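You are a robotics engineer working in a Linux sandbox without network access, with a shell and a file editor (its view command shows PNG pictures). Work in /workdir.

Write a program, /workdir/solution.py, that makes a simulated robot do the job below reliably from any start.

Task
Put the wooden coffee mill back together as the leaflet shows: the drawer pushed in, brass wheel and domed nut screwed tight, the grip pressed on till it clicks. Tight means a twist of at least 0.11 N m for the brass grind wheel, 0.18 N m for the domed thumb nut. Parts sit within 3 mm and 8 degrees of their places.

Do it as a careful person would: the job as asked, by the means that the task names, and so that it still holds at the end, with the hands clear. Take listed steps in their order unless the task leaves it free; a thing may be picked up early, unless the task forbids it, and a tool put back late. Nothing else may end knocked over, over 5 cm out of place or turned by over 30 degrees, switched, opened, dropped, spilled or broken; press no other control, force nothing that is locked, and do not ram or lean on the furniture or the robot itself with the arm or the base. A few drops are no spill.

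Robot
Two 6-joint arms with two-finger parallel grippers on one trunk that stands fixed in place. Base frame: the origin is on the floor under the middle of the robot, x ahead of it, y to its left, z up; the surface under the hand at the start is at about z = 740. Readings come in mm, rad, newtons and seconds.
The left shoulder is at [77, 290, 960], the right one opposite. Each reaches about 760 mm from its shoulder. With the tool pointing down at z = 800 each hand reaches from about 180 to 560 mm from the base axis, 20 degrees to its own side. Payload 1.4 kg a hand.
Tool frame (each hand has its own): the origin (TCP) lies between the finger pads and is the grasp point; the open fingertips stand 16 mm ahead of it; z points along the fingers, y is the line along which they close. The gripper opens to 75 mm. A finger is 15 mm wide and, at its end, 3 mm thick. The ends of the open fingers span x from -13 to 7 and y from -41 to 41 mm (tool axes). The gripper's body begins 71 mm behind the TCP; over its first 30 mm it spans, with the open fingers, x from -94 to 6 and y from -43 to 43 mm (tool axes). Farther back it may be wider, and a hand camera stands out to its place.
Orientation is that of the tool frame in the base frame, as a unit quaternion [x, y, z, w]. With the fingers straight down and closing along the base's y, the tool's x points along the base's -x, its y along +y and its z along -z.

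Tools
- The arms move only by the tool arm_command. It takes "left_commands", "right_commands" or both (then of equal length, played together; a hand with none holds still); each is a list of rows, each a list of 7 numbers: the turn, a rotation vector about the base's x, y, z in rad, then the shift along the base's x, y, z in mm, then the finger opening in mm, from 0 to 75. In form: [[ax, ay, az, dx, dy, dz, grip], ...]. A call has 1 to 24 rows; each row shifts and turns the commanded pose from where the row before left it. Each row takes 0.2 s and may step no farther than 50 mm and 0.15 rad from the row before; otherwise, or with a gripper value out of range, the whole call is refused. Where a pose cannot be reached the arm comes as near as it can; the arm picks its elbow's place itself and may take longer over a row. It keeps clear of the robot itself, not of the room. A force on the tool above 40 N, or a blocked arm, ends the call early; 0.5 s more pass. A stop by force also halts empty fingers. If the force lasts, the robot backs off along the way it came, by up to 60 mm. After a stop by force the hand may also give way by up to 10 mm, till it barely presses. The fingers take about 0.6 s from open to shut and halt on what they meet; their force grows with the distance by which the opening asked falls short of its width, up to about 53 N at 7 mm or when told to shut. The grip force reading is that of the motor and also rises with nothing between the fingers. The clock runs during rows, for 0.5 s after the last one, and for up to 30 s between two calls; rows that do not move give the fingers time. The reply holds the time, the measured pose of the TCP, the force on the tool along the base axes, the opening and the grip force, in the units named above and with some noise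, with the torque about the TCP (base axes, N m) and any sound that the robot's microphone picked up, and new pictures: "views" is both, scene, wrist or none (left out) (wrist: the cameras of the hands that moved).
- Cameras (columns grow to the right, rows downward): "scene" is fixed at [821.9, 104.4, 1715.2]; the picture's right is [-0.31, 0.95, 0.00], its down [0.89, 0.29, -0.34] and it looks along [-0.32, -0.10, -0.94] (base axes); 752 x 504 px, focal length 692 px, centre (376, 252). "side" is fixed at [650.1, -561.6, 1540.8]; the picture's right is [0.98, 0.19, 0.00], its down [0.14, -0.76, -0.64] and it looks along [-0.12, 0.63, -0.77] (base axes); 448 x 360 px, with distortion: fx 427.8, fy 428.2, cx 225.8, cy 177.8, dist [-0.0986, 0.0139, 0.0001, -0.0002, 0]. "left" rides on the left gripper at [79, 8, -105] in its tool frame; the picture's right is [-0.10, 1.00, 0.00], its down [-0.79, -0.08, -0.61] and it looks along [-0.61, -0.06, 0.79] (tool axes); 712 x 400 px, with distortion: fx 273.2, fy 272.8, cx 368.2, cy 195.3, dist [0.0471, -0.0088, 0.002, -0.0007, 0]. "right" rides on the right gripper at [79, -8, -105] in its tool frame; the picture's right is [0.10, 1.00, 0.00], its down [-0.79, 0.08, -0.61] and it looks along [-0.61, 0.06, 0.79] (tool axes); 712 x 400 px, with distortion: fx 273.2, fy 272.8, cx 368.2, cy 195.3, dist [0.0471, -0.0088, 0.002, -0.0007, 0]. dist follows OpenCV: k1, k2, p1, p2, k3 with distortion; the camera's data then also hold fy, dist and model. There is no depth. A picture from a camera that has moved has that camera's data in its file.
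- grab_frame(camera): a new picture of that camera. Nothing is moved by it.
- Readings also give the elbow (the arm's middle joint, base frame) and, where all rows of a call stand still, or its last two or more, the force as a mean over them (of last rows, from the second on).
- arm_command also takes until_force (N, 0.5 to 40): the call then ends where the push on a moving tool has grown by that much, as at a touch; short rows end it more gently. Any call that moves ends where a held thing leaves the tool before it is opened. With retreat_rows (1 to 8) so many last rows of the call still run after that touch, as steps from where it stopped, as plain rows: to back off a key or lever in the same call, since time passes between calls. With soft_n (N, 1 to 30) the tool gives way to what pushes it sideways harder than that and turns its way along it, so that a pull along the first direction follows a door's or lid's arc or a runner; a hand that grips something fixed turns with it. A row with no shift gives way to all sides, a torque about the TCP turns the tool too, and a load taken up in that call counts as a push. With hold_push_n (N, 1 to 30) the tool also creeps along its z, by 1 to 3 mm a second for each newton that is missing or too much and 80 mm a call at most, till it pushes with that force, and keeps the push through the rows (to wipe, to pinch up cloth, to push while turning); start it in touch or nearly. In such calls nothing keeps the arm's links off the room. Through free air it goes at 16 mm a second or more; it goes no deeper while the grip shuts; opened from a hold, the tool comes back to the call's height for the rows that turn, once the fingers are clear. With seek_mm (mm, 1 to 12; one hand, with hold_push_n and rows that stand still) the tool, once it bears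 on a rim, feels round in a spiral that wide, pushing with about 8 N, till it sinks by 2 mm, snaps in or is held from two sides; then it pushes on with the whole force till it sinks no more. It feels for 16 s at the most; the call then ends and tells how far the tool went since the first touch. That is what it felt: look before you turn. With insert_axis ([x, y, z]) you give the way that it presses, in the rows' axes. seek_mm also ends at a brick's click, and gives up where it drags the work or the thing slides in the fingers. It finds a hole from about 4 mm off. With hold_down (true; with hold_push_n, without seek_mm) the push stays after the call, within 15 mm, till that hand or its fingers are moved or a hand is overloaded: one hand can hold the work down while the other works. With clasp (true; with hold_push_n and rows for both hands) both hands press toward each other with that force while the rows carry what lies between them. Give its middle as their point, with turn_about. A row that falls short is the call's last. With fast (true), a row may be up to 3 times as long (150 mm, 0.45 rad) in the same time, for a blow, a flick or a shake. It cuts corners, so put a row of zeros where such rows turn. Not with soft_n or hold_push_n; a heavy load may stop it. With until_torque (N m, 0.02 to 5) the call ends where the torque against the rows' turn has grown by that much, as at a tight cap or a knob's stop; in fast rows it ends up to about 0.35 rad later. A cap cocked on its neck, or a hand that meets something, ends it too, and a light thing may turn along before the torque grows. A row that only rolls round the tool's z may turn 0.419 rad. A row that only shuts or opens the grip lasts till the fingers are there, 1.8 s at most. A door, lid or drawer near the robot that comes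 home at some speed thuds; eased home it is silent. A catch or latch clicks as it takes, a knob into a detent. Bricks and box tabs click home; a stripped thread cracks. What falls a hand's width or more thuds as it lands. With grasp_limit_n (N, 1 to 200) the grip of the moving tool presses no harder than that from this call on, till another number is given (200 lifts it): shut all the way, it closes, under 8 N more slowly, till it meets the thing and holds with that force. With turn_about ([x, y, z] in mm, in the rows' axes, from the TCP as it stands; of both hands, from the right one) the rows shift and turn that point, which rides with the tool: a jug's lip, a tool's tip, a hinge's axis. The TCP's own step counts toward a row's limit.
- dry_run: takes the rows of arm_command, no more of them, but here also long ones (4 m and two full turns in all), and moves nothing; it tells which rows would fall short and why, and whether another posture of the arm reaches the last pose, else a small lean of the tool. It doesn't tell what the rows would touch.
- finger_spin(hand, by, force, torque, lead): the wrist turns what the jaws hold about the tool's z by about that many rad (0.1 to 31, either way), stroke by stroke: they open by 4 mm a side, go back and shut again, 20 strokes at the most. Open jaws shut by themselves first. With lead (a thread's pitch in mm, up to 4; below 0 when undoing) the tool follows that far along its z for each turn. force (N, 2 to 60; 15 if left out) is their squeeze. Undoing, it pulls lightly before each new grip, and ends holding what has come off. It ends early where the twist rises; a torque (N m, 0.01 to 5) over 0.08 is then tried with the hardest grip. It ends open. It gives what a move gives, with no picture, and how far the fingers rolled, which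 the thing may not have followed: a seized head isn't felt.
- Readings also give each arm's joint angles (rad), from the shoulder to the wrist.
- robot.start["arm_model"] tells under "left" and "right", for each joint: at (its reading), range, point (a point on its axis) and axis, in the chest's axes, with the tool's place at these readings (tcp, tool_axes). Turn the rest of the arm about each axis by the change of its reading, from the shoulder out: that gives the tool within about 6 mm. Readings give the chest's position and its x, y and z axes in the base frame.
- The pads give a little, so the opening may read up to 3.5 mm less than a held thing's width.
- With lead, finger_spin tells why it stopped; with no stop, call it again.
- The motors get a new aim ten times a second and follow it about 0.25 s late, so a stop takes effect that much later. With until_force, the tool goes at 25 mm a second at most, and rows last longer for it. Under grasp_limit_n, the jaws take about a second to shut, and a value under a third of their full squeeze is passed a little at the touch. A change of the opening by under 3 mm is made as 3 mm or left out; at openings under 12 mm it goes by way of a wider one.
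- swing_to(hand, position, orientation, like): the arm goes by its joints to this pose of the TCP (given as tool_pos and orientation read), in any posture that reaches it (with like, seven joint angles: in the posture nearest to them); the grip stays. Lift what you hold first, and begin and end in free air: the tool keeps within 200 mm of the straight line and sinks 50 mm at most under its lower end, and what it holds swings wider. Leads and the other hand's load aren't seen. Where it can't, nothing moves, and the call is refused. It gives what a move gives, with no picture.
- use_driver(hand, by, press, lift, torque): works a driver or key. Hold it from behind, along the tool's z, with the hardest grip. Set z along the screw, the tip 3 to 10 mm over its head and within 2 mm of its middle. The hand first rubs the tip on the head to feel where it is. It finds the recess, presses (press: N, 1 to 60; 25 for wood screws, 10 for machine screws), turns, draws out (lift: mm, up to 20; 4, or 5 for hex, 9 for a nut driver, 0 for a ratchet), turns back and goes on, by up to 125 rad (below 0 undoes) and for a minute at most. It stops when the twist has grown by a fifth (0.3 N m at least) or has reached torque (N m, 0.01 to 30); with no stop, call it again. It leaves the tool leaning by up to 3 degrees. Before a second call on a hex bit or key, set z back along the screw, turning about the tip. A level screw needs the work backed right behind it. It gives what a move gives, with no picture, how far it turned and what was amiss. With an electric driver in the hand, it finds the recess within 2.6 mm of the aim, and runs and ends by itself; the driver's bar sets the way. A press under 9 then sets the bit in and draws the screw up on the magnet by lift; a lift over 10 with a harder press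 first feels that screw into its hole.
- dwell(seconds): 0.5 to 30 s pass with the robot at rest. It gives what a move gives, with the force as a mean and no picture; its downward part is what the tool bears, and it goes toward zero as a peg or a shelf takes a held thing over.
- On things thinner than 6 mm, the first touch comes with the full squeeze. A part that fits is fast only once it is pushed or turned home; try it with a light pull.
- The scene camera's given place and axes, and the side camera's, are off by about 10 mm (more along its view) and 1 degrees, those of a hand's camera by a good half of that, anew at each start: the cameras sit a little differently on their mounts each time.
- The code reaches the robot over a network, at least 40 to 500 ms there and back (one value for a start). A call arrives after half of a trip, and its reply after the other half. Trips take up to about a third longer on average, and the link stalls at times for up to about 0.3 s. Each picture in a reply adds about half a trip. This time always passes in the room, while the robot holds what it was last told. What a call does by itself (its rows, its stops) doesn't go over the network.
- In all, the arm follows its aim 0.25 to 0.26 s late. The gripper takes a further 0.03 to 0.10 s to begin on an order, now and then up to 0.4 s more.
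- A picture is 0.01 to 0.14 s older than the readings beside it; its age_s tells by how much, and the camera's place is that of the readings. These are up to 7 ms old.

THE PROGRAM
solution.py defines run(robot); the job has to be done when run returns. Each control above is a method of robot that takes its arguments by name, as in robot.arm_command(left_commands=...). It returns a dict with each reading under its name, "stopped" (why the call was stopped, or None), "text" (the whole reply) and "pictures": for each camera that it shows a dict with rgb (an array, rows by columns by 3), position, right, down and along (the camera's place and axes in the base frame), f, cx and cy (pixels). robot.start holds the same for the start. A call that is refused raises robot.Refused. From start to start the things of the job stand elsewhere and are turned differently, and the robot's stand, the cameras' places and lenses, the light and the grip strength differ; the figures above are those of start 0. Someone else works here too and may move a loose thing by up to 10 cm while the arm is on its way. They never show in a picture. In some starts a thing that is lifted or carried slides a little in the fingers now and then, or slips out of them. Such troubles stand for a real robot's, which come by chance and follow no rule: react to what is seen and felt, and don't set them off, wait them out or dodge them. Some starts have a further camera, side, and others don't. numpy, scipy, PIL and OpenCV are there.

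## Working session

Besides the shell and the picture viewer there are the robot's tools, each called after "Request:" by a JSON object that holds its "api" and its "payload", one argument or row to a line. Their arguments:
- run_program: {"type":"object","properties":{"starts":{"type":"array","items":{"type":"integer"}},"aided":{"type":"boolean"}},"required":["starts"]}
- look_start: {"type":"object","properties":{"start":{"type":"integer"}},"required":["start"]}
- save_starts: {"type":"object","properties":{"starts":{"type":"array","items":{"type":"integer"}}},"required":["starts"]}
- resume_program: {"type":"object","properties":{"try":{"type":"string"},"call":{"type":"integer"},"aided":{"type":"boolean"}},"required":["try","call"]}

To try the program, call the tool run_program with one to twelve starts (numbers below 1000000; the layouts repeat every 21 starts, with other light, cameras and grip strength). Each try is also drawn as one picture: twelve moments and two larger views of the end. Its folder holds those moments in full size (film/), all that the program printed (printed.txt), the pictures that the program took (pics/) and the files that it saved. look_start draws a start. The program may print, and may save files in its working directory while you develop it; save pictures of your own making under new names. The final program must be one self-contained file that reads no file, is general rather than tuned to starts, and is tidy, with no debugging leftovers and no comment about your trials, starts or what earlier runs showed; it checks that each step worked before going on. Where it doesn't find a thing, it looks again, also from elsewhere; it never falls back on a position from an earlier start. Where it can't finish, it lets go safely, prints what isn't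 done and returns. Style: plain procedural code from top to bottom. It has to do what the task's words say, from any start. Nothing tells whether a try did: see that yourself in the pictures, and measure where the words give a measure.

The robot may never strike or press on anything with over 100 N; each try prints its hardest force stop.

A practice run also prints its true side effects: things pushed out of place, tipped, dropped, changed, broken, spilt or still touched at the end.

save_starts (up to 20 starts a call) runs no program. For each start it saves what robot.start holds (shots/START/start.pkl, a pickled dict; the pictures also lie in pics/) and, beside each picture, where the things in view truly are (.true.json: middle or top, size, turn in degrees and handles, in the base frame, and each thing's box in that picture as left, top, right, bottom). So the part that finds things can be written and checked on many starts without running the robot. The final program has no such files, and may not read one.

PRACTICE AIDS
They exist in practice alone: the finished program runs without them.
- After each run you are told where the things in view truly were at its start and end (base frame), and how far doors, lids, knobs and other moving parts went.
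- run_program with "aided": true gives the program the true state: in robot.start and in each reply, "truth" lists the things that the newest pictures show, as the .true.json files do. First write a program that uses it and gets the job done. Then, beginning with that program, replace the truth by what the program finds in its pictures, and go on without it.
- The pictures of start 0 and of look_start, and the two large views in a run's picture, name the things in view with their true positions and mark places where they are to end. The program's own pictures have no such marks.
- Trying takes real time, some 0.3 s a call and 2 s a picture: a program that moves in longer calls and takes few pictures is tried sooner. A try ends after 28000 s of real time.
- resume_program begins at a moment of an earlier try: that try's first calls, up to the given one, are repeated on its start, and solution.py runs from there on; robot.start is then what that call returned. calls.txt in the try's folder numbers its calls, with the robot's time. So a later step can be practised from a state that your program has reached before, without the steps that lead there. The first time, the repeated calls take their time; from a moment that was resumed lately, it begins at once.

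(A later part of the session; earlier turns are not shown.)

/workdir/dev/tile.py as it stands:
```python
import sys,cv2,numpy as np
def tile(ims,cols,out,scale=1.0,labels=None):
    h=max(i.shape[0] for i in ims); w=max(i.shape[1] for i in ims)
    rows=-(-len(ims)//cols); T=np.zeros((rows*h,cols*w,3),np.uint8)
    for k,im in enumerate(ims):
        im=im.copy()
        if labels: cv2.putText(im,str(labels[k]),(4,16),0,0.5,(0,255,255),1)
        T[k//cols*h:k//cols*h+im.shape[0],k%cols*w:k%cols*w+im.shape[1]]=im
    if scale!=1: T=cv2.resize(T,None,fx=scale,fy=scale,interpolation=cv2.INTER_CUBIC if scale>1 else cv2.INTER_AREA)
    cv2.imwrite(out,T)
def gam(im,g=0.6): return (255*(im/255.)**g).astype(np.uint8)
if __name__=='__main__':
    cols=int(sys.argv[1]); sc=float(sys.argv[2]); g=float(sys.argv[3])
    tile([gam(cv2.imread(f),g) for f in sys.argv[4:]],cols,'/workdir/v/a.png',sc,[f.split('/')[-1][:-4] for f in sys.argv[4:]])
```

```bash
cd /workdir/dev; cat p/9_find.py p/A_job.py h.py e22.py; cat lay.py; cat ed.py; cat lg.py
```

```text
# ---------------------------------------------------------------- finding things

# Per thing, in logarithms of its colour over the table's: how bright it is, its red over green and its green over blue.
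COLOUR = {MILL: (-1.12, 0.04, -0.03), DRAWER: (-0.58, 0.28, 0.35), CONE: (-0.44, 0, 0), BURR: (-1.33, 0, 0), SLEEVE: (0, 0, 0),
          HOPPER: (-1.4, -0.53, 0.07), WHEEL: (-0.5, 0.23, 0.95), LOCK: (-0.65, 0.9, 0.05), CRANK: (-1.22, 0.02, -0.05),
          NUT: (-0.34, 0, -0.03), GRIP: (-0.23, 0.2, 0.34)}
YAWS = {MILL: np.arange(46, 136, 4), DRAWER: np.arange(0, 360, 6), CRANK: np.arange(0, 360, 6), HOPPER: np.arange(0, 180, 12)}
ALIKE = {MILL: upright(np.zeros(3), np.arange(4) * np.pi / 2), CRANK: upright([np.zeros(3), THROW], np.array([0, np.pi]))}
LEAST_MERIT = 0.15
EASIEST_FIRST = [HOPPER, DRAWER, BURR, CRANK, WHEEL, LOCK, GRIP, CONE, NUT, SLEEVE]


def table_spots(step):
    spots = grid(420, step) + [580, 0, TABLE]
    return spots[abs(spots[:, 0] - 580) < 290]


def surface_of(name, count=40):
    """Points spread evenly over a thing's faces."""
    triangles, random = SHAPES[name]["triangles"], np.random.default_rng(0)
    area = np.linalg.norm(np.cross(triangles[:, 1] - triangles[:, 0], triangles[:, 2] - triangles[:, 0]), axis=1)
    return np.einsum("nk,nkj->nj", random.dirichlet(np.ones(3), count), triangles[random.choice(len(area), count, p=area / area.sum())])


def likeness_map(view, name, mask):
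    """Per pixel, how well the picture has a thing's colour."""
    spots = grid(200, 10) + [600, 0, TABLE]
    colours, clear = (next(sampled(view, image, spots, np.zeros((1, 3))))[0] for image in (view["image"], mask))
    ratio = np.log((view["image"] + np.float32(6)) / (np.median(colours[clear > 0] if clear.any() else colours, axis=0) + 6))
    tint = ratio @ [[1 / 3, 1, 0], [1 / 3, -1, 1], [1 / 3, 0, -1]]
    spread = np.r_[0.45, 0.09 + 0.35 * np.abs(COLOUR[name][1:])]
    return (np.exp(-0.5 * (((tint - COLOUR[name]) / spread) ** 2).sum(2)) * mask).astype(np.float32)


def sightings(view, name, count=4):
    """Poses on the table at which a picture shows something like a thing, with how well it does; the best first."""
    mask = view["free"].copy()
    for other, pose in WORLD.items():
        if other != name and (name != MILL or other not in MOUNTED):
            blot(mask, view, apply(pose, SHAPES[other]["points"][::3]), 1)
    likeness, surface = likeness_map(view, name, mask), surface_of(name)
    middle = surface.mean(0) * [1, 1, 0]
    spots = table_spots(4 if name == MILL else 2.5)
    near = cv2.GaussianBlur(likeness, (0, 0), 4)
    spots = spots[np.concatenate(list(sampled(view, near, surface.mean(0)[None] - middle, spots)))[:, 0] > (0.3 if name == MILL else 0.12)]
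    view = {**view, "slope": slope_map(view, mask), "free": np.ones_like(mask), "fingers": {}}
    tiles = np.rint(spots[:, :2] / 140) @ [1, 99]
    scores, yaws = np.zeros(len(spots)), np.zeros(len(spots))
    for tile in np.unique(tiles):
        inside = np.where(tiles == tile)[0]
        centre = spots[inside].mean(0)
        for yaw in YAWS.get(name, np.zeros(1)) * DEGREE:
            pose, shifts = upright(centre, yaw) @ upright(-middle), spots[inside] - centre
            edges, length = edge_score(view, name, pose, shifts, {})
            colour = np.concatenate([part.mean(1) for part in sampled(view, likeness, apply(pose, surface), shifts)])
            score = edges / (length + 5) * np.sqrt(colour)
            yaws[inside[score > scores[inside]]] = yaw
            scores[inside] = np.maximum(scores[inside], score)
    found = []
    while len(found) < count and scores.max(initial=0) > 0:
        best = scores.argmax()
        found.append((scores[best], upright(spots[best], yaws[best]) @ upright(-middle)))
        scores[np.linalg.norm(spots - spots[best], axis=1) < 22] = 0
    return found


def find_leaflet(view):
    """The leaflet stands between the robot and the work, and faces the work."""
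    shifts = grid(120, 4)
    return best_place([view], LEAFLET, upright([275, 0, TABLE], np.arange(66, 115, 2) * DEGREE), shifts[abs(shifts[:, 0]) < 55])[0]


def locate(name, overviews, closeups, span=4):
    """Finds a thing on the table: of its sightings in some pictures, the one that further pictures bear out; returns whether it did."""
    best = (LEAST_MERIT, None)
    for view in overviews:
        for score, pose in sightings(view, name):
            if score > best[0]:
                views = [view] + sorted(closeups, key=lambda other: -len(seen_edges(other, name, pose, WORLD)))[:8]
                pose, _ = best_place(views, name, pose @ ALIKE.get(name, np.eye(4)[None]), grid(span, 1.5))
                poses, quality, _ = fit(views, {name: pose}, {name: STANDING}, (4, 3, 2, 1.5, 1.2, 1))
                share, length = quality[name]
                best = max(best, (score * share * length / (length + 40), poses[name], views), key=lambda choice: choice[0])
    if best[1] is not None:
        note_seen(best[2], name, best[1])
    return best[1] is not None


def overlook(hand):
    """Pictures of the table from above, from several places."""
    views = []
    for x, y, heading in ((470, 330, -40), (470, 260, 0), (400, 120, 0), (420, 170, -70)):
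        tool = tool_pose([x, y * SIDE[hand], 1010], heading * SIDE[hand] * DEGREE, 24 * DEGREE)
        if room_for(hand, tool, hand_balls(hand, 75), solids_but()) > 20:
            travel(hand, tool, opening=75, rest=2)
            views.append(look(hand))
    park(hand)
    return views


def review():
    """With both arms parked, looks whether the things are still where they were, and finds those that are not."""
    scene = look("scene")
    WORLD[SPINDLE] = WORLD[MILL]
    lost = [name for name in EASIEST_FIRST if name not in WORLD]
    for name in [MILL] + loose_things():
        note_pose(name, upright([*WORLD[name][:2, 3], TABLE], yaw_of(WORLD[name])))
        poses, quality, _ = fit([scene], {name: WORLD[name]}, {name: STANDING * [0.3, 0.3, 1, 1, 1, 0.3]}, (3, 2, 1.5, 1.2))
        if quality[name][0] > 0.55:
            note_pose(name, poses[name])
        elif quality[name][1] > 15:
            lost.append(name)
    if lost:
        closeups = [view for hand in SIDE for view in overlook(hand)]
        for name in lost:
            if name != MILL:
                forget(name)
        for name in sorted(lost, key=([MILL] + EASIEST_FIRST).index):
            if not (locate(name, [scene], closeups) or locate(name, closeups, closeups)):
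                print(f"The {name} is not seen on the table.")


# ---------------------------------------------------------------- the job

def bring_mill_to(goal):
    if not mill_is_at(goal):
        shift_mill(goal)


def fit_drawer(first):
    """Makes room before the slot, puts the drawer in, pushes it home and brings the mill back near its first pose."""
    if DRAWER not in WORLD:
        raise Trouble("the drawer is not found")
    for limit in (2.2, 3.0):
        if DRAWER not in MOUNTED or drawn_out() > FLUSH:
            goal, needed, in_the_way = plan_drawer()
            for name in in_the_way:
                move_aside(name, needed)
            bring_mill_to(goal)
            if DRAWER not in MOUNTED:
                insert_drawer()
            push_drawer_home()
            park("right")
        bring_mill_to(plan_rest(first))
        measure_drawer(look("scene"), 5)
        if drawn_out() < limit:
            return
    raise Trouble("the drawer slides out again")


def fit_part(name):
    """Sets a part on the mill, and screws or presses it home if it is of that kind."""
    if name == GRIP and PIN not in MOUNTED:
        WORLD[PIN] = WORLD[CRANK] @ upright(THROW)
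        MOUNTED.append(PIN)
    if name in MOUNTED or name not in WORLD:
        look_at_seat(name)
    else:
        ease, hand, tool, turn = grasp_for_seat(name)
        if ease < 0:
            raise Trouble(f"no hand can take the {name}")
        take(hand, name, tool)
        turn += CRANK_LEAD * (name == CRANK)
        set_on(hand, name, turn)
        if name in TWIST:
            start_thread(hand)
        leave_on(hand, name, turn)
    if name in TWIST:
        screw_down(name)
    if name == GRIP:
        press_grip()
    if height_of(name) > HOME[name] + CAUGHT:
        raise Trouble(f"the {name} has not gone down to its place")


def withdraw():
    """Puts back or lets go of whatever is held, and parks both arms."""
    for hand in sorted(SIDE, key=lambda hand: bool(ARM[hand]["load"])):
        if ARM[hand]["load"] and ARM[hand]["load"][0] not in MOUNTED:
            name = ARM[hand]["load"][0]
            if name != DRAWER and np.linalg.norm(WORLD[name][:2, 3] - seat_pose(name, 0)[:2, 3]) < 20:
                glide(hand, shifted(tool_now(hand), max(tip_for(name) + 20 - height_of(name), 1) * UP), 6)
            put_down(hand, ARM[hand]["origin"])
        elif ARM[hand]["opening"] == 0 and gap_of(hand) > 3:
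            let_go(hand, 35)
        park(hand)


def attempt(step, *args):
    """Does a step of the job, and tries it again from a fresh look if it goes wrong."""
    for left in range(3, -1, -1):
        try:
            withdraw()
            review()
            return step(*args)
        except Trouble as trouble:
            if not left:
                raise
            print(f"Trying again, as {trouble}.")


def run(robot):
    begin(robot)
    to_do = list(PARTS)
    try:
        survey()
        first = WORLD[MILL]
        for name in PARTS:
            if name == DRAWER:
                attempt(fit_drawer, first)
            else:
                attempt(fit_part, name)
            to_do.remove(name)
    except (Trouble, robot.Refused) as trouble:
        print(f"Stopped, as {trouble}. Not done: {', '.join(to_do)}.")
    withdraw()
# ================= DEV HARNESS
import pickle,glob,os,time,sys,traceback
np.set_printoptions(precision=1,suppress=True,linewidth=190)
NAMES={'table mill box':MILL,'grounds tray':DRAWER,'cone burr':CONE,'ring burr':BURR,'white sleeve':SLEEVE,'green hopper':HOPPER,'brass grind wheel':WHEEL,'red lock ring':LOCK,'black crank':CRANK,'domed thumb nut':NUT,'wooden crank grip':GRIP,'leaflet':LEAFLET}
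ORIGIN={CRANK:[-38,0,0],DRAWER:[0,-23.6,0]}
DEV={'truth':{},'calls':0,'verbose':False,'n':0}
def note_truth(r):
    t=r.get('truth')
    if t:
        for x in (t['things'] if isinstance(t,dict) else t):
            if x['name'] in NAMES and not (x['name']=='leaflet' and x['centre'][1]<-400): DEV['truth'][NAMES[x['name']]]=x
def true_world():
    return {n:upright([*t['centre'][:2],t['foot_top_z'][0]],np.radians(t['yaw']))@upright(ORIGIN.get(n,[0,0,0])) for n,t in DEV['truth'].items()}
class Proxy:
    def __init__(s,r): s.r=r; s.start=r.start; s.Refused=r.Refused; note_truth(r.start)
    def __getattr__(s,k):
        def f(**kw):
            DEV['calls']+=1; r=getattr(s.r,k)(**kw); note_truth(r)
            if r.get('stopped') and 'torque grew' not in r['stopped']: print('   [%d] STOP'%DEV['calls'],str(r['stopped'])[:140]); log('STOP',r['stopped'])
            ex={k:v for k,v in r.items() if k not in('pictures','text','truth','stopped','time_s','taken','stops so far','chest position','chest axes') and not k.startswith(('left_','right_')) and 'joints allow' not in k and 'stopped in' not in k and 'hardest press' not in k}
            if k=='arm_command':
                h='left' if 'left_commands' in kw else 'right'; old=LINK['reading']; LINK['reading']=r; T=tool_now(h); d=step_between(ARM[h]['aim'],read_pose(h)); LINK['reading']=old
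                print(DEV['calls'],sys._getframe(2).f_code.co_name,sys._getframe(3).f_code.co_name,h[0],len(kw[h+'_commands']),'t',r['time_s'],T[:3,3],tdesc(T),'lag',d[:3],'%.1f'%np.degrees(np.linalg.norm(d[3:])),'F',np.array(r[h+'_force']),'gap',r[h+'_finger_gap'],r[h+'_grasp_force'],file=TRACE)
            if ex: log('EXTRA',str(ex)[:400])
            return r
        return f
def slim(v): return {k:x for k,x in v.items() if k not in('image','slope')}
def fat(v): v['image']=cv2.GaussianBlur(v['rgb'],(0,0),0.6); return v
def checkpoint(name,**more):
    LINK['reading']=r=LINK['robot'].dwell(seconds=0.5)
    pickle.dump(dict(ARM=ARM,WORLD=WORLD,MOUNTED=MOUNTED,LINK={k:v for k,v in LINK.items() if k not in('robot','reading')},reading={k:v for k,v in r.items() if k!='pictures'},DEV=DEV,name=name,more=more),open(f'ck_{name}.pkl','wb'))
    log('CK',name,'call',DEV['calls'],'t',r['time_s'],'cpu %.0f'%time.process_time())
def restore(robot):
    if robot.start['time_s']==0: return None
    best=None
    for f in glob.glob('/workdir/runs/*/ck_*.pkl'):
        c=pickle.load(open(f,'rb')); r=c['reading']
        d=abs(r['time_s']-robot.start['time_s'])+sum(abs(np.subtract(r[h+'_tool_pos'],robot.start[h+'_tool_pos'])).sum() for h in SIDE)
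        if best is None or d<best[0]: best=d,c,f
    d,c,f=best; log('restored',f,'diff %.2f'%d); LINK['heard']=''; ARM.update(c['ARM']); WORLD.update(c['WORLD']); LINK.update(c['LINK']); DEV.update(c['DEV']); LINK.update(robot=robot,reading=robot.start); WORLD.setdefault(SPINDLE,WORLD[MILL]); MOUNTED[:]=c.get('MOUNTED',[SPINDLE]); [ARM[h].setdefault('held',0) for h in SIDE]; return c['name']
def overlay(v,poses=None,g=0.7):
    poses=poses or WORLD; im=(255*(v['rgb'][...,::-1]/255.)**g).astype(np.uint8); im=cv2.resize(im,None,fx=2,fy=2,interpolation=cv2.INTER_CUBIC); inv=np.linalg.inv(v['pose'])
    for n,P in poses.items():
        i=seen_edges(v,n,P,{**WORLD,**poses})
        for p in to_pixels(v,apply(inv@P,SHAPES[n]['points'][i]))*2+.5: cv2.circle(im,(int(p[0]*8),int(p[1]*8)),7,(255,0,255),-1,cv2.LINE_AA,3)
    return im
def shot(tag,*views):
    for v in views: DEV['n']+=1; cv2.imwrite(f"ov_{DEV['n']:03d}_{tag}_{v['camera']}.jpg",overlay(v))
def rep(hand,tag=''):
    T=tool_now(hand); r=LINK['reading']; d=step_between(ARM[hand]['aim'],read_pose(hand))
    print(' ',tag,hand[0],'p',T[:3,3],'lag',d[:3],np.degrees(d[3:]),'F',force_on(hand),'T',np.round(np.array(r[hand+'_torque'])*100),'gap',r[hand+'_finger_gap'],r[hand+'_grasp_force'])
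def compare(names=None):
    T=true_world(); G=WORLD[MILL]@np.linalg.inv(T[MILL])
    for n in names or WORLD:
        if n in T and n in WORLD: print('   %-12s'%n,WORLD[n][:3,3],'err',WORLD[n][:3,3]-T[n][:3,3],'yaw %.1f/%.0f'%(np.degrees(yaw_of(WORLD[n])),DEV['truth'][n]['yaw']),'lean %.1f/%s'%(np.degrees(lean_of(WORLD[n])),DEV['truth'][n]['tilt']))
def jrep(h,tag=''):
    j,l=posture(h); r=LINK['reading']
    print(tag,'p',tool_now(h)[:3,3],'jlag',np.degrees(l),'F',force_on(h),'T',np.round(np.array(r[h+'_torque'])*100),'gap',r[h+'_finger_gap'],r[h+'_grasp_force'])
def tr(name,tag=''):
    r=LINK['robot'].grab_frame(camera='scene'); T=true_world(); t=DEV['truth'][name]
    print('   TRUE',tag,name.split()[-1],apply(np.linalg.inv(T[MILL]),T[name][:3,3]),t['yaw'],t['tilt'],'| mill',T[MILL][:2,3],DEV['truth'][MILL]['yaw'],DEV['truth'][MILL]['tilt'],'| est',apply(np.linalg.inv(WORLD[MILL]),WORLD[name][:3,3]))
def wrench(hand):
    j,l=posture(hand); J=jacobian(hand,j); w=np.linalg.solve(J,l*STIFFNESS)
    return 'lag %s T %s F %s'%(np.round(np.degrees(l)*10),np.round(np.array(LINK['reading'][hand+'_torque'])*100),force_on(hand))
LOG=open('log.txt','a',buffering=1); TRACE=open('trace.txt','a',buffering=1)
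_print=print
def log(*a): _print('[%d]'%DEV['calls'],*a,file=LOG)
def print(*a,**k):
    _print(*a,**k)
    if 'file' not in k: log('PRINT',*a)
def wrap(fname,after=None,before=None):
    f=globals()[fname]
    def g(*a,**k):
        if before: before(*a,**k)
        r=f(*a,**k)
        if after: after(r,*a,**k)
        return r
    globals()[fname]=g
def tstr(name):
    if not DEV.get('aided'): return ''
    LINK['robot'].grab_frame(camera='scene'); T=true_world()
    if name not in T: return ''
    t=DEV['truth'][name]; m=DEV['truth'][MILL]
    return 'TRUE %s %s yaw %s tilt %s | mill %s %s %s'%(name,apply(np.linalg.inv(T[MILL]),T[name][:3,3]),t['yaw']-m['yaw'],t['tilt'],T[MILL][:2,3],m['yaw'],m['tilt'])
def rel(name): return '%s yaw %.1f lean %.1f'%(apply(np.linalg.inv(WORLD[MILL]),WORLD[name][:3,3]),np.degrees(wrapped(yaw_of(WORLD[name])-yaw_of(WORLD[MILL]))),np.degrees(lean_of(WORLD[name])))
def tdesc(tool): return 'hd %.0f p %.0f'%(np.degrees(heading_of(tool)),np.degrees(np.arccos(-tool[2,2])))
def _fit(r,views,poses,*a,**k):
    out=''
    for n in poses:
        d=step_between(poses[n],r[0][n]); out+=' %s %.2f/%d d%s %.1f'%(n,*r[1][n],d[:3],np.degrees(np.linalg.norm(d[3:])))
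    log('   fit',len(views),out)
    if len(views)<4 and sys._getframe(2).f_code.co_name!='review':
        pickle.dump(dict(views=[slim(v) for v in views],WORLD=WORLD,poses=poses,result=r,by=sys._getframe(3).f_code.co_name,ARM=ARM,MOUNTED=MOUNTED),open('fit_%03d_%s.pkl'%(DEV['calls'],list(poses)[0].split()[-1]),'wb'))
        for v,c in zip(views,r[2]):
            DEV['n']+=1; cv2.imwrite('ov_%03d_c%d_%s_%s.jpg'%(DEV['n'],DEV['calls'],list(poses)[0].split()[-1],v['camera']),overlay({**v,'pose':c},r[0]),[1,70])
def instrument():
    wrap('fit',_fit)
    wrap('take',lambda r,h,n,t:log('took',n,'gap',gap_of(h)),lambda h,n,t:log('take',n,h,tdesc(t),WORLD[n][:3,3],'cpu %.0f'%time.process_time()))
    wrap('shut_on',None,lambda h,n,w:log('  shut at',(np.linalg.inv(tool_now(h))@WORLD[n])[:3,3]) if n not in TWIST or height_of(n)<50 else 0)
    wrap('settle',lambda r,h,t,*a:r or log('  unsettled',step_between(t,tool_now(h))[:3]))
    wrap('shift_mill',lambda r,g:log('shifted',step_between(g,WORLD[MILL])[:2],'%.1f'%np.degrees(step_between(g,WORLD[MILL])[5]),tstr(MILL)),lambda g:log('shift',step_between(WORLD[MILL],g)[:2],'%.0f'%np.degrees(step_between(WORLD[MILL],g)[5])))
    wrap('put_down',lambda r,h,p:log('put down',p[:3,3]))
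    wrap('inspect_drawer',lambda r:log('  drawer',rel(DRAWER),tstr(DRAWER)))
    wrap('push_drawer_home',lambda r:log('home',rel(DRAWER),tstr(DRAWER)))
    wrap('inspect_hold',lambda r,h:log('  hold',rel(ARM[h]['load'][0]),'tip',(WORLD[SPINDLE]-WORLD[MILL])[:2,3]))
    wrap('lower',lambda r,h,n,t:log('  lower',r,rel(n),tstr(n)))
    wrap('measure_drawer',lambda r,v,f:log('drawer out %.1f'%drawn_out(),v['camera'],tstr(DRAWER)))
    wrap('find_seated',lambda r,v,n,*a:log('seated',n,'%.1f'%(height_of(n)-HOME[n]),rel(n),tstr(n)))
    wrap('feel_in',lambda r,h,n,t,rad:log('  feel',rad,rel(n)))
    wrap('widest_stroke',lambda r,n:log('  strokes',r[0],np.degrees(r[1:])))
    wrap('twist',lambda r,h,n:log('  twist',r,tstr(n) if r else '',tstr(CRANK) if r and n==NUT else ''))
    wrap('press_grip',lambda r:log('pressed',tstr(GRIP),tstr(CRANK)))
    wrap('grasp_for_seat',lambda r,n:DEV.__setitem__('ease',r[0]))
    wrap('withdraw',None,lambda:log('withdraw',repr(sys.exc_info()[1])))
    wrap('overlook',None,lambda h:log('overlook'))
    wrap('locate',lambda r,n,*a:log('located',n,r,WORLD[n][:3,3] if r else ''))
    wrap('set_on',None,lambda h,n,t:log('  ease %.0f'%DEV['ease']))
real_run=run
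def run(robot):
    robot=Proxy(robot); done=restore(robot); DEV['aided']=bool(DEV['truth']); instrument()
    if done is None: begin(robot)
    def cal():
        survey(); LINK['first']=WORLD[MILL]
        if DEV['aided']:
            LINK['robot'].grab_frame(camera='scene'); T=true_world(); G=WORLD[MILL]@np.linalg.inv(T[MILL])
            log('survey errors',np.array([np.linalg.norm((WORLD[n]-G@T[n])[:2,3]) if n in WORLD and n in T else -1 for n in PARTS]))
    steps=[('drawer',lambda:fit_drawer(LINK['first']),())]+[(n.replace(' ','_'),fit_part,(n,)) for n in PARTS[1:]]
    names=[s[0] for s in steps]; name='cal'
    try:
        if done is None: cal(); checkpoint('cal')
        for name,f,a in steps[names.index(done)+1 if done in names else 0:]:
            attempt(f,*a); checkpoint(name)
        withdraw(); print('DONE',DEV['calls'])
    except Exception: print('FAILED in',name,DEV['calls'],traceback.format_exc()[-300:])
    import resource; log('rss',resource.getrusage(0).ru_maxrss//1000,'cpu',time.process_time())
from core import *; load_core(globals())
import kin0
np.set_printoptions(precision=1,suppress=True,linewidth=170)
NAMES={'table mill box':MILL,'grounds tray':DRAWER,'cone burr':CONE,'ring burr':BURR,'white sleeve':SLEEVE,'green hopper':HOPPER,'brass grind wheel':WHEEL,'red lock ring':LOCK,'black crank':CRANK,'domed thumb nut':NUT,'wooden crank grip':GRIP,'leaflet':LEAFLET}
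ORIGIN={CRANK:[-38,0,0],DRAWER:[0,-23.6,0]}
def true_world(T):
    return {NAMES[n]:upright([*t['centre'][:2],TABLE],np.radians(t['yaw']))@upright(ORIGIN.get(NAMES[n],[0,0,0])) for n,t in T.items() if n in NAMES}
def setup(i):
    WORLD.clear(); WORLD.update(true_world(kin0.truth(i))); r={}; WORLD[SPINDLE]=WORLD[MILL]; MOUNTED[:]=[SPINDLE]; WORLD.setdefault(LEAFLET,upright([272,WORLD[MILL][1,3]+7,TABLE],np.pi/2))
    for f in glob.glob(f'/workdir/runs/0[13]*_start{i}/ck_cal.pkl'): L=pickle.load(open(f,'rb'))['WORLD'][LEAFLET]; WORLD[LEAFLET]=upright([*L[:2,3],TABLE],yaw_of(L))
    for h in SIDE:
        e=USUAL_ERRORS.copy(); aim=tool_pose([400,430*SIDE[h],1000],0,.2)
        ARM[h]=dict(errors=e,base=base_of(h,e),fingers=np.eye(4),aim=aim,load=None,opening=75,mount=pose_of(np.eye(3),[79,8*SIDE[h],-105]))
        r[h+'_orientation']=Rotation.from_matrix(aim[:3,:3]).as_quat(); r[h+'_tool_pos']=aim[:3,3]; r[h+'_finger_gap']=75
    LINK['reading']=r
def fat(v): v['image']=cv2.GaussianBlur(v['rgb'],(0,0),0.6); return v
def load_run(i,pat='036'):
    D=pickle.load(open(glob.glob(f'/workdir/runs/{pat}_start{i}/views.pkl')[-1],'rb')); ARM.update(D['ARM'])
    for v in D['views']+[D['scene'],D['late']]+D['extra']+D['early']: fat(v)
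    return D
def sub(f,a,b,n=1):
    f='/workdir/dev/'+f; s=open(f).read(); assert a in s,(f,a); open(f,'w').write(s.replace(a,b) if n==0 else s.replace(a,b,n))
def span(f,a,b,new):
    f='/workdir/dev/'+f; s=open(f).read(); i=s.index(a); j=s.index(b,i) if b else len(s); open(f,'w').write(s[:i]+new+s[j:])
import sys,re,glob
# lg.py run start from to [f]  (f: with fit lines)
d=glob.glob('/workdir/runs/%03d_start%s'%(int(sys.argv[1]),sys.argv[2]))[0]; a,b=int(sys.argv[3]),int(sys.argv[4]); mode=sys.argv[5] if len(sys.argv)>5 else ''
if 't' in mode:
    for l in open(d+'/trace.txt'):
        if a<=int(l.split()[0])<=b: print(re.sub(r' +',' ',l.rstrip())[:190])
else:
  for l in open(d+'/log.txt'):
    m=re.match(r'\[(\d+)\]',l)
    if m and a<=int(m[1])<=b and ('f' in mode or ' fit ' not in l) and 'withdraw None' not in l and not ('twist False' in l): print(re.sub(r' +',' ',l.rstrip()).replace('mill box','mill')[:210])
```

```bash
cd /workdir/runs; ls 047_start2/pics | sed -n '1,400p' | tr '\n' ' ' | cut -c1-3000; cd /workdir/dev; python3 lg.py 47 2 225 400
```

```text
000_left.json 000_left.png 000_right.json 000_right.png 000_scene.json 000_scene.png 000_side.json 000_side.png 006_scene.json 006_scene.png 009_left.json 009_left.png 011_left.json 011_left.png 014_left.json 014_left.png 016_left.json 016_left.png 019_left.json 019_left.png 021_left.json 021_left.png 024_left.json 024_left.png 026_left.json 026_left.png 029_left.json 029_left.png 031_left.json 031_left.png 034_left.json 034_left.png 036_left.json 036_left.png 039_left.json 039_left.png 041_left.json 041_left.png 044_left.json 044_left.png 046_left.json 046_left.png 049_left.json 049_left.png 054_right.json 054_right.png 056_right.json 056_right.png 059_right.json 059_right.png 061_right.json 061_right.png 064_right.json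 064_right.png 066_right.json 066_right.png 069_right.json 069_right.png 071_right.json 071_right.png 074_right.json 074_right.png 076_right.json 076_right.png 079_right.json 079_right.png 081_right.json 081_right.png 084_right.json 084_right.png 086_right.json 086_right.png 089_right.json 089_right.png 091_right.json 091_right.png 094_right.json 094_right.png 096_scene.json 096_scene.png 097_scene.json 097_scene.png 099_scene.json 099_scene.png 102_left.json 102_left.png 110_left.json 110_left.png 115_left.json 115_left.png 118_left.json 118_left.png 121_scene.json 121_scene.png 123_right.json 123_right.png 132_right.json 132_right.png 133_scene.json 133_scene.png 134_scene.json 134_scene.png 140_right.json 140_right.png 141_scene.json 141_scene.png 142_scene.json 142_scene.png 152_right.json 152_right.png 153_scene.json 153_scene.png 154_scene.json 154_scene.png 156_scene.json 156_scene.png 157_scene.json 157_scene.png 159_scene.json 159_scene.png 161_right.json 161_right.png 171_right.json 171_right.png 172_left.json 172_left.png 190_scene.json 190_scene.png 193_right.json 193_right.png 194_left.json 194_left.png 195_scene.json 195_scene.png 199_scene.json 199_scene.png 201_right.json 201_right.png 214_right.json 214_right.png 215_left.json 215_left.png 235_scene.json 235_scene.png 238_right.json 238_right.png 239_left.json 239_left.png 240_scene.json 240_scene.png 244_scene.json 244_scene.png 246_right.json 246_right.png 259_right.json 259_right.png 260_left.json 260_left.png 273_scene.json 273_scene.png 276_right.json 276_right.png 277_left.json 277_left.png 278_scene.json 278_scene.png 282_scene.json 282_scene.png 284_right.json 284_right.png 291_scene.json 291_scene.png 293_left.json 293_left.png 295_left.json 295_left.png 297_left.json 297_left.png 299_left.json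 299_left.png 302_right.json 302_right.png 304_right.json 304_right.png 307_right.json 307_right.png 309_right.json 309_right.png 313_right.json 313_right.png 314_left.json 314_left.png 318_scene.json 318_scene.png 320_left.json 320_left.png 322_left.json 322_left.png 324_left.json 324_left.png 326_left.json 326_left.png 329_right.json 329_right.png 331_right.json 331_right.png 333_right.json 333_right.png 336_right.json 336_right.png 340_right.json 340_right.png 34
[227] hold [ -0.3 0.6 199.5] yaw -50.3 lean 3.3 tip [ 0.3 -0.4]
[239] lower True [ 1.3 0.2 111.8] yaw -49.8 lean 0.3 TRUE sleeve [ 0. 0. 111.] yaw 71.0 tilt 3 | mill [451. -6.] 73.0 0
[244] seated sleeve -0.0 [ 0. -0.6 111. ] yaw -49.7 lean 0.7 TRUE sleeve [ 0. 0. 111.] yaw 71.0 tilt 0 | mill [451. -6.] 73.0 0
[245] CK sleeve call 245 t 562.9 cpu 67
[248] take hopper right hd -72 p 31 [ 425. -230.4 740. ] cpu 67
[252] shut at [23.6 -0.1 51.9]
[254] took hopper gap 21.0
[254] ease 120
[255] PRINT [255] STOP stopped in row 9 (right hand): the held thing left the tool; the commanded pose is now the measured one
[255] STOP stopped in row 9 (right hand): the held thing left the tool; the commanded pose is now the measured one
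[255] EXTRA {'heard': 'thud'}
[255] PRINT Trying again, as the hopper slipped out of the fingers.
[257] overlook
[266] overlook
[275] located hopper False
[275] located hopper False
[275] PRINT The hopper is not seen on the table.
[279] PRINT Trying again, as the hopper is not seen on the mill.
[282] overlook
[291] overlook
[300] located hopper False
[300] located hopper False
[300] PRINT The hopper is not seen on the table.
[304] PRINT Trying again, as the hopper is not seen on the mill.
[307] overlook
[316] overlook
[325] located hopper False
[325] located hopper False
[325] PRINT The hopper is not seen on the table.
[329] PRINT FAILED in hopper 329 eated(both_views("right"), name, 0.5)
[329] rss 268 cpu 92.078976177
```

```bash
cd /workdir/dev; python3 tile.py 2 1.2 0.8 ../runs/047_start2/pics/{282_scene,291_scene,307_right,309_right}.png; python3 lg.py 47 2 245 260 t; python3 lg.py 47 7 215 330
```

```text
246 follow travel l 15 t 566.7 [ 389.5 399.9 1019.6] hd 0 p 20 lag [-0.4 -1.4 -0.3] 0.2 F [0.2 0.7 1.2] gap 75.0 0.1
247 follow travel r 17 t 571.0 [ 391.1 -398.5 1020.6] hd 0 p 20 lag [ 1.1 0.9 -2.2] 0.4 F [ 2.1 -0.6 1.5] gap 26.0 0.1
249 follow travel r 23 t 577.5 [ 421.2 -225.1 836.9] hd -73 p 31 lag [-0.7 -0.1 2.9] 0.5 F [-0.4 -0.7 0.3] gap 34.0 0.0
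251 follow glide r 8 t 580.8 [ 422.6 -224.1 799.3] hd -72 p 31 lag [-0.7 0.8 1.9] 0.3 F [-0.2 0.8 -0.8] gap 34.0 0.1
252 follow glide r 5 t 582.6 [ 425.1 -224. 796.2] hd -72 p 31 lag [0.7 1. 1.9] 0.2 F [ 0.1 -0.2 0.6] gap 34.0 0.0
253 shut_on g r 3 t 584.3 [ 425.5 -224.3 796. ] hd -72 p 31 lag [1.1 0.8 1.7] 0.3 F [0.2 0.4 1.2] gap 21.0 59.6
254 follow glide r 8 t 586.8 [ 426. -224.9 835.8] hd -72 p 31 lag [-2.3 -0.3 -5.8] 1.3 F [-0.5 0. -0.9] gap 21.0 59.8
255 follow travel r 13 t 589.4 [ 486.7 -212.8 954.4] hd -75 p 38 lag [-12.8 1.4 -43.4] 7.6 F [ 1. 0.6 -0.8] gap 0.0 44.6
256 follow travel r 21 t 594.5 [ 390.2 -399.1 1022. ] hd -0 p 20 lag [ 0.3 0.7 -0.8] 0.4 F [ 0.5 -0.5 -0.1] gap 0.0 44.5
258 follow travel l 12 t 598.3 [ 469.2 328.2 1010.1] hd -40 p 24 lag [-1.2 -0.1 0.3] 0.5 F [-1. -0.6 -0.7] gap 75.0 0.2
260 follow travel l 14 t 602.5 [ 467.5 257.5 1008.3] hd 0 p 24 lag [-1.9 -1.4 -2. ] 0.3 F [ 0.3 -0.4 -0.3] gap 75.0 0.1
[219] seated ring burr 0.1 [ 0.3 -0.6 85.1] yaw -105.0 lean 1.2 TRUE ring burr [-0. -0. 85.] yaw 13.0 tilt 0 | mill [474. -3.] 101.0 0
[220] CK ring_burr call 220 t 446.2 cpu 65
[223] take sleeve right hd -10 p 40 [ 584.3 -196. 740. ] cpu 65
[227] shut at [ 7.9 -0.4 20.9]
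[229] took sleeve gap 14.0
[229] ease 127
[230] PRINT [230] STOP stopped in row 7 (right hand): the held thing left the tool; the commanded pose is now the measured one
[230] STOP stopped in row 7 (right hand): the held thing left the tool; the commanded pose is now the measured one
[230] PRINT Trying again, as the sleeve slipped out of the fingers.
[232] overlook
[241] overlook
[250] located sleeve True [ 555.9 -140.8 739.9]
[250] take sleeve right hd 15 p 40 [ 555.9 -140.8 739.9] cpu 67
[257] shut at [ 8.9 -0.4 20.5]
[259] took sleeve gap 13.8
[259] ease 127
[265] hold [ 3.4 -3.3 203.6] yaw -79.5 lean 3.2 tip [ 0.9 -0.1]
[269] feel 2.5 [ 2.5 -4.6 191.2] yaw -79.8 lean 1.6
[270] feel 4 [ 2.7 -6.5 191.1] yaw -80.0 lean 1.9
[272] feel 5.5 [ 2.9 -7.7 191.1] yaw -79.9 lean 2.0
[273] lower False [ 2.9 -7.7 191.1] yaw -79.9 lean 2.0 TRUE sleeve [ 2.8 -1.6 186. ] yaw 24.0 tilt 85 | mill [474. -3.] 101.0 0
[276] hold [ 4. -7.6 200.9] yaw -79.8 lean 5.9 tip [ 0.7 -0.1]
[282] feel 2.5 [ 1.7 -5.4 192. ] yaw -79.9 lean 1.4
[283] feel 4 [ 2.2 -6.3 191.3] yaw -79.9 lean 1.9
[285] feel 5.5 [ 2.5 -7.9 191.4] yaw -80.0 lean 2.2
[286] lower False [ 2.5 -7.9 191.4] yaw -80.0 lean 2.2 TRUE sleeve [ 1.6 -2.3 186. ] yaw 22.0 tilt 81 | mill [474. -3.] 101.0 0
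[289] hold [ 3. -8.2 198.6] yaw -80.1 lean 1.2 tip [0.7 0.1]
[294] feel 2.5 [ 2.5 -5. 191. ] yaw -79.9 lean 1.4
[295] feel 4 [ 1.8 -5.8 190.7] yaw -80.0 lean 1.5
[297] feel 5.5 [ 2.8 -5.7 190.8] yaw -79.8 lean 1.7
[298] lower False [ 2.8 -5.7 190.8] yaw -79.8 lean 1.7 TRUE sleeve [ 1. -0.2 186. ] yaw 23.0 tilt 84 | mill [474. -3.] 101.0 0
[301] hold [ 3.6 -5.5 196.6] yaw -79.9 lean 4.7 tip [0.7 0.1]
[306] feel 2.5 [ 2.5 -4.7 188.7] yaw -79.9 lean 1.3
[307] feel 4 [ 3.2 -6.7 188.4] yaw -80.1 lean 1.9
[309] feel 2.5 [ 3.2 -7.6 188.2] yaw -79.8 lean 2.1
[310] feel 4 [ 2.8 -7. 188.4] yaw -79.9 lean 1.8
[312] feel 5.5 [ 3.1 -7.4 188.4] yaw -80.2 lean 1.9
[313] lower False [ 3.1 -7.4 188.4] yaw -80.2 lean 1.9 TRUE sleeve [ 1.6 -2.3 186. ] yaw 22.0 tilt 83 | mill [474. -3.] 101.0 0
[316] hold [ 3.9 -6.6 195.1] yaw -80.1 lean 0.9 tip [0.5 0.1]
[319] unsettled [-0.1 -0.4 2. ]
[322] feel 2.5 [ 1.2 -5.7 188.3] yaw -79.8 lean 1.5
[324] feel 2.5 [ 3.1 -7.2 188.1] yaw -79.8 lean 2.1
[325] feel 4 [ 3.6 -6.1 188. ] yaw -79.6 lean 1.9
[327] feel 5.5 [ 2.6 -7.8 188.2] yaw -79.8 lean 2.1
[328] lower False [ 2.6 -7.8 188.2] yaw -79.8 lean 2.1 TRUE sleeve [ 1.8 -1.4 186. ] yaw 23.0 tilt 84 | mill [474. -3.] 101.0 0
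[329] PRINT Trying again, as the sleeve does not go on.
```

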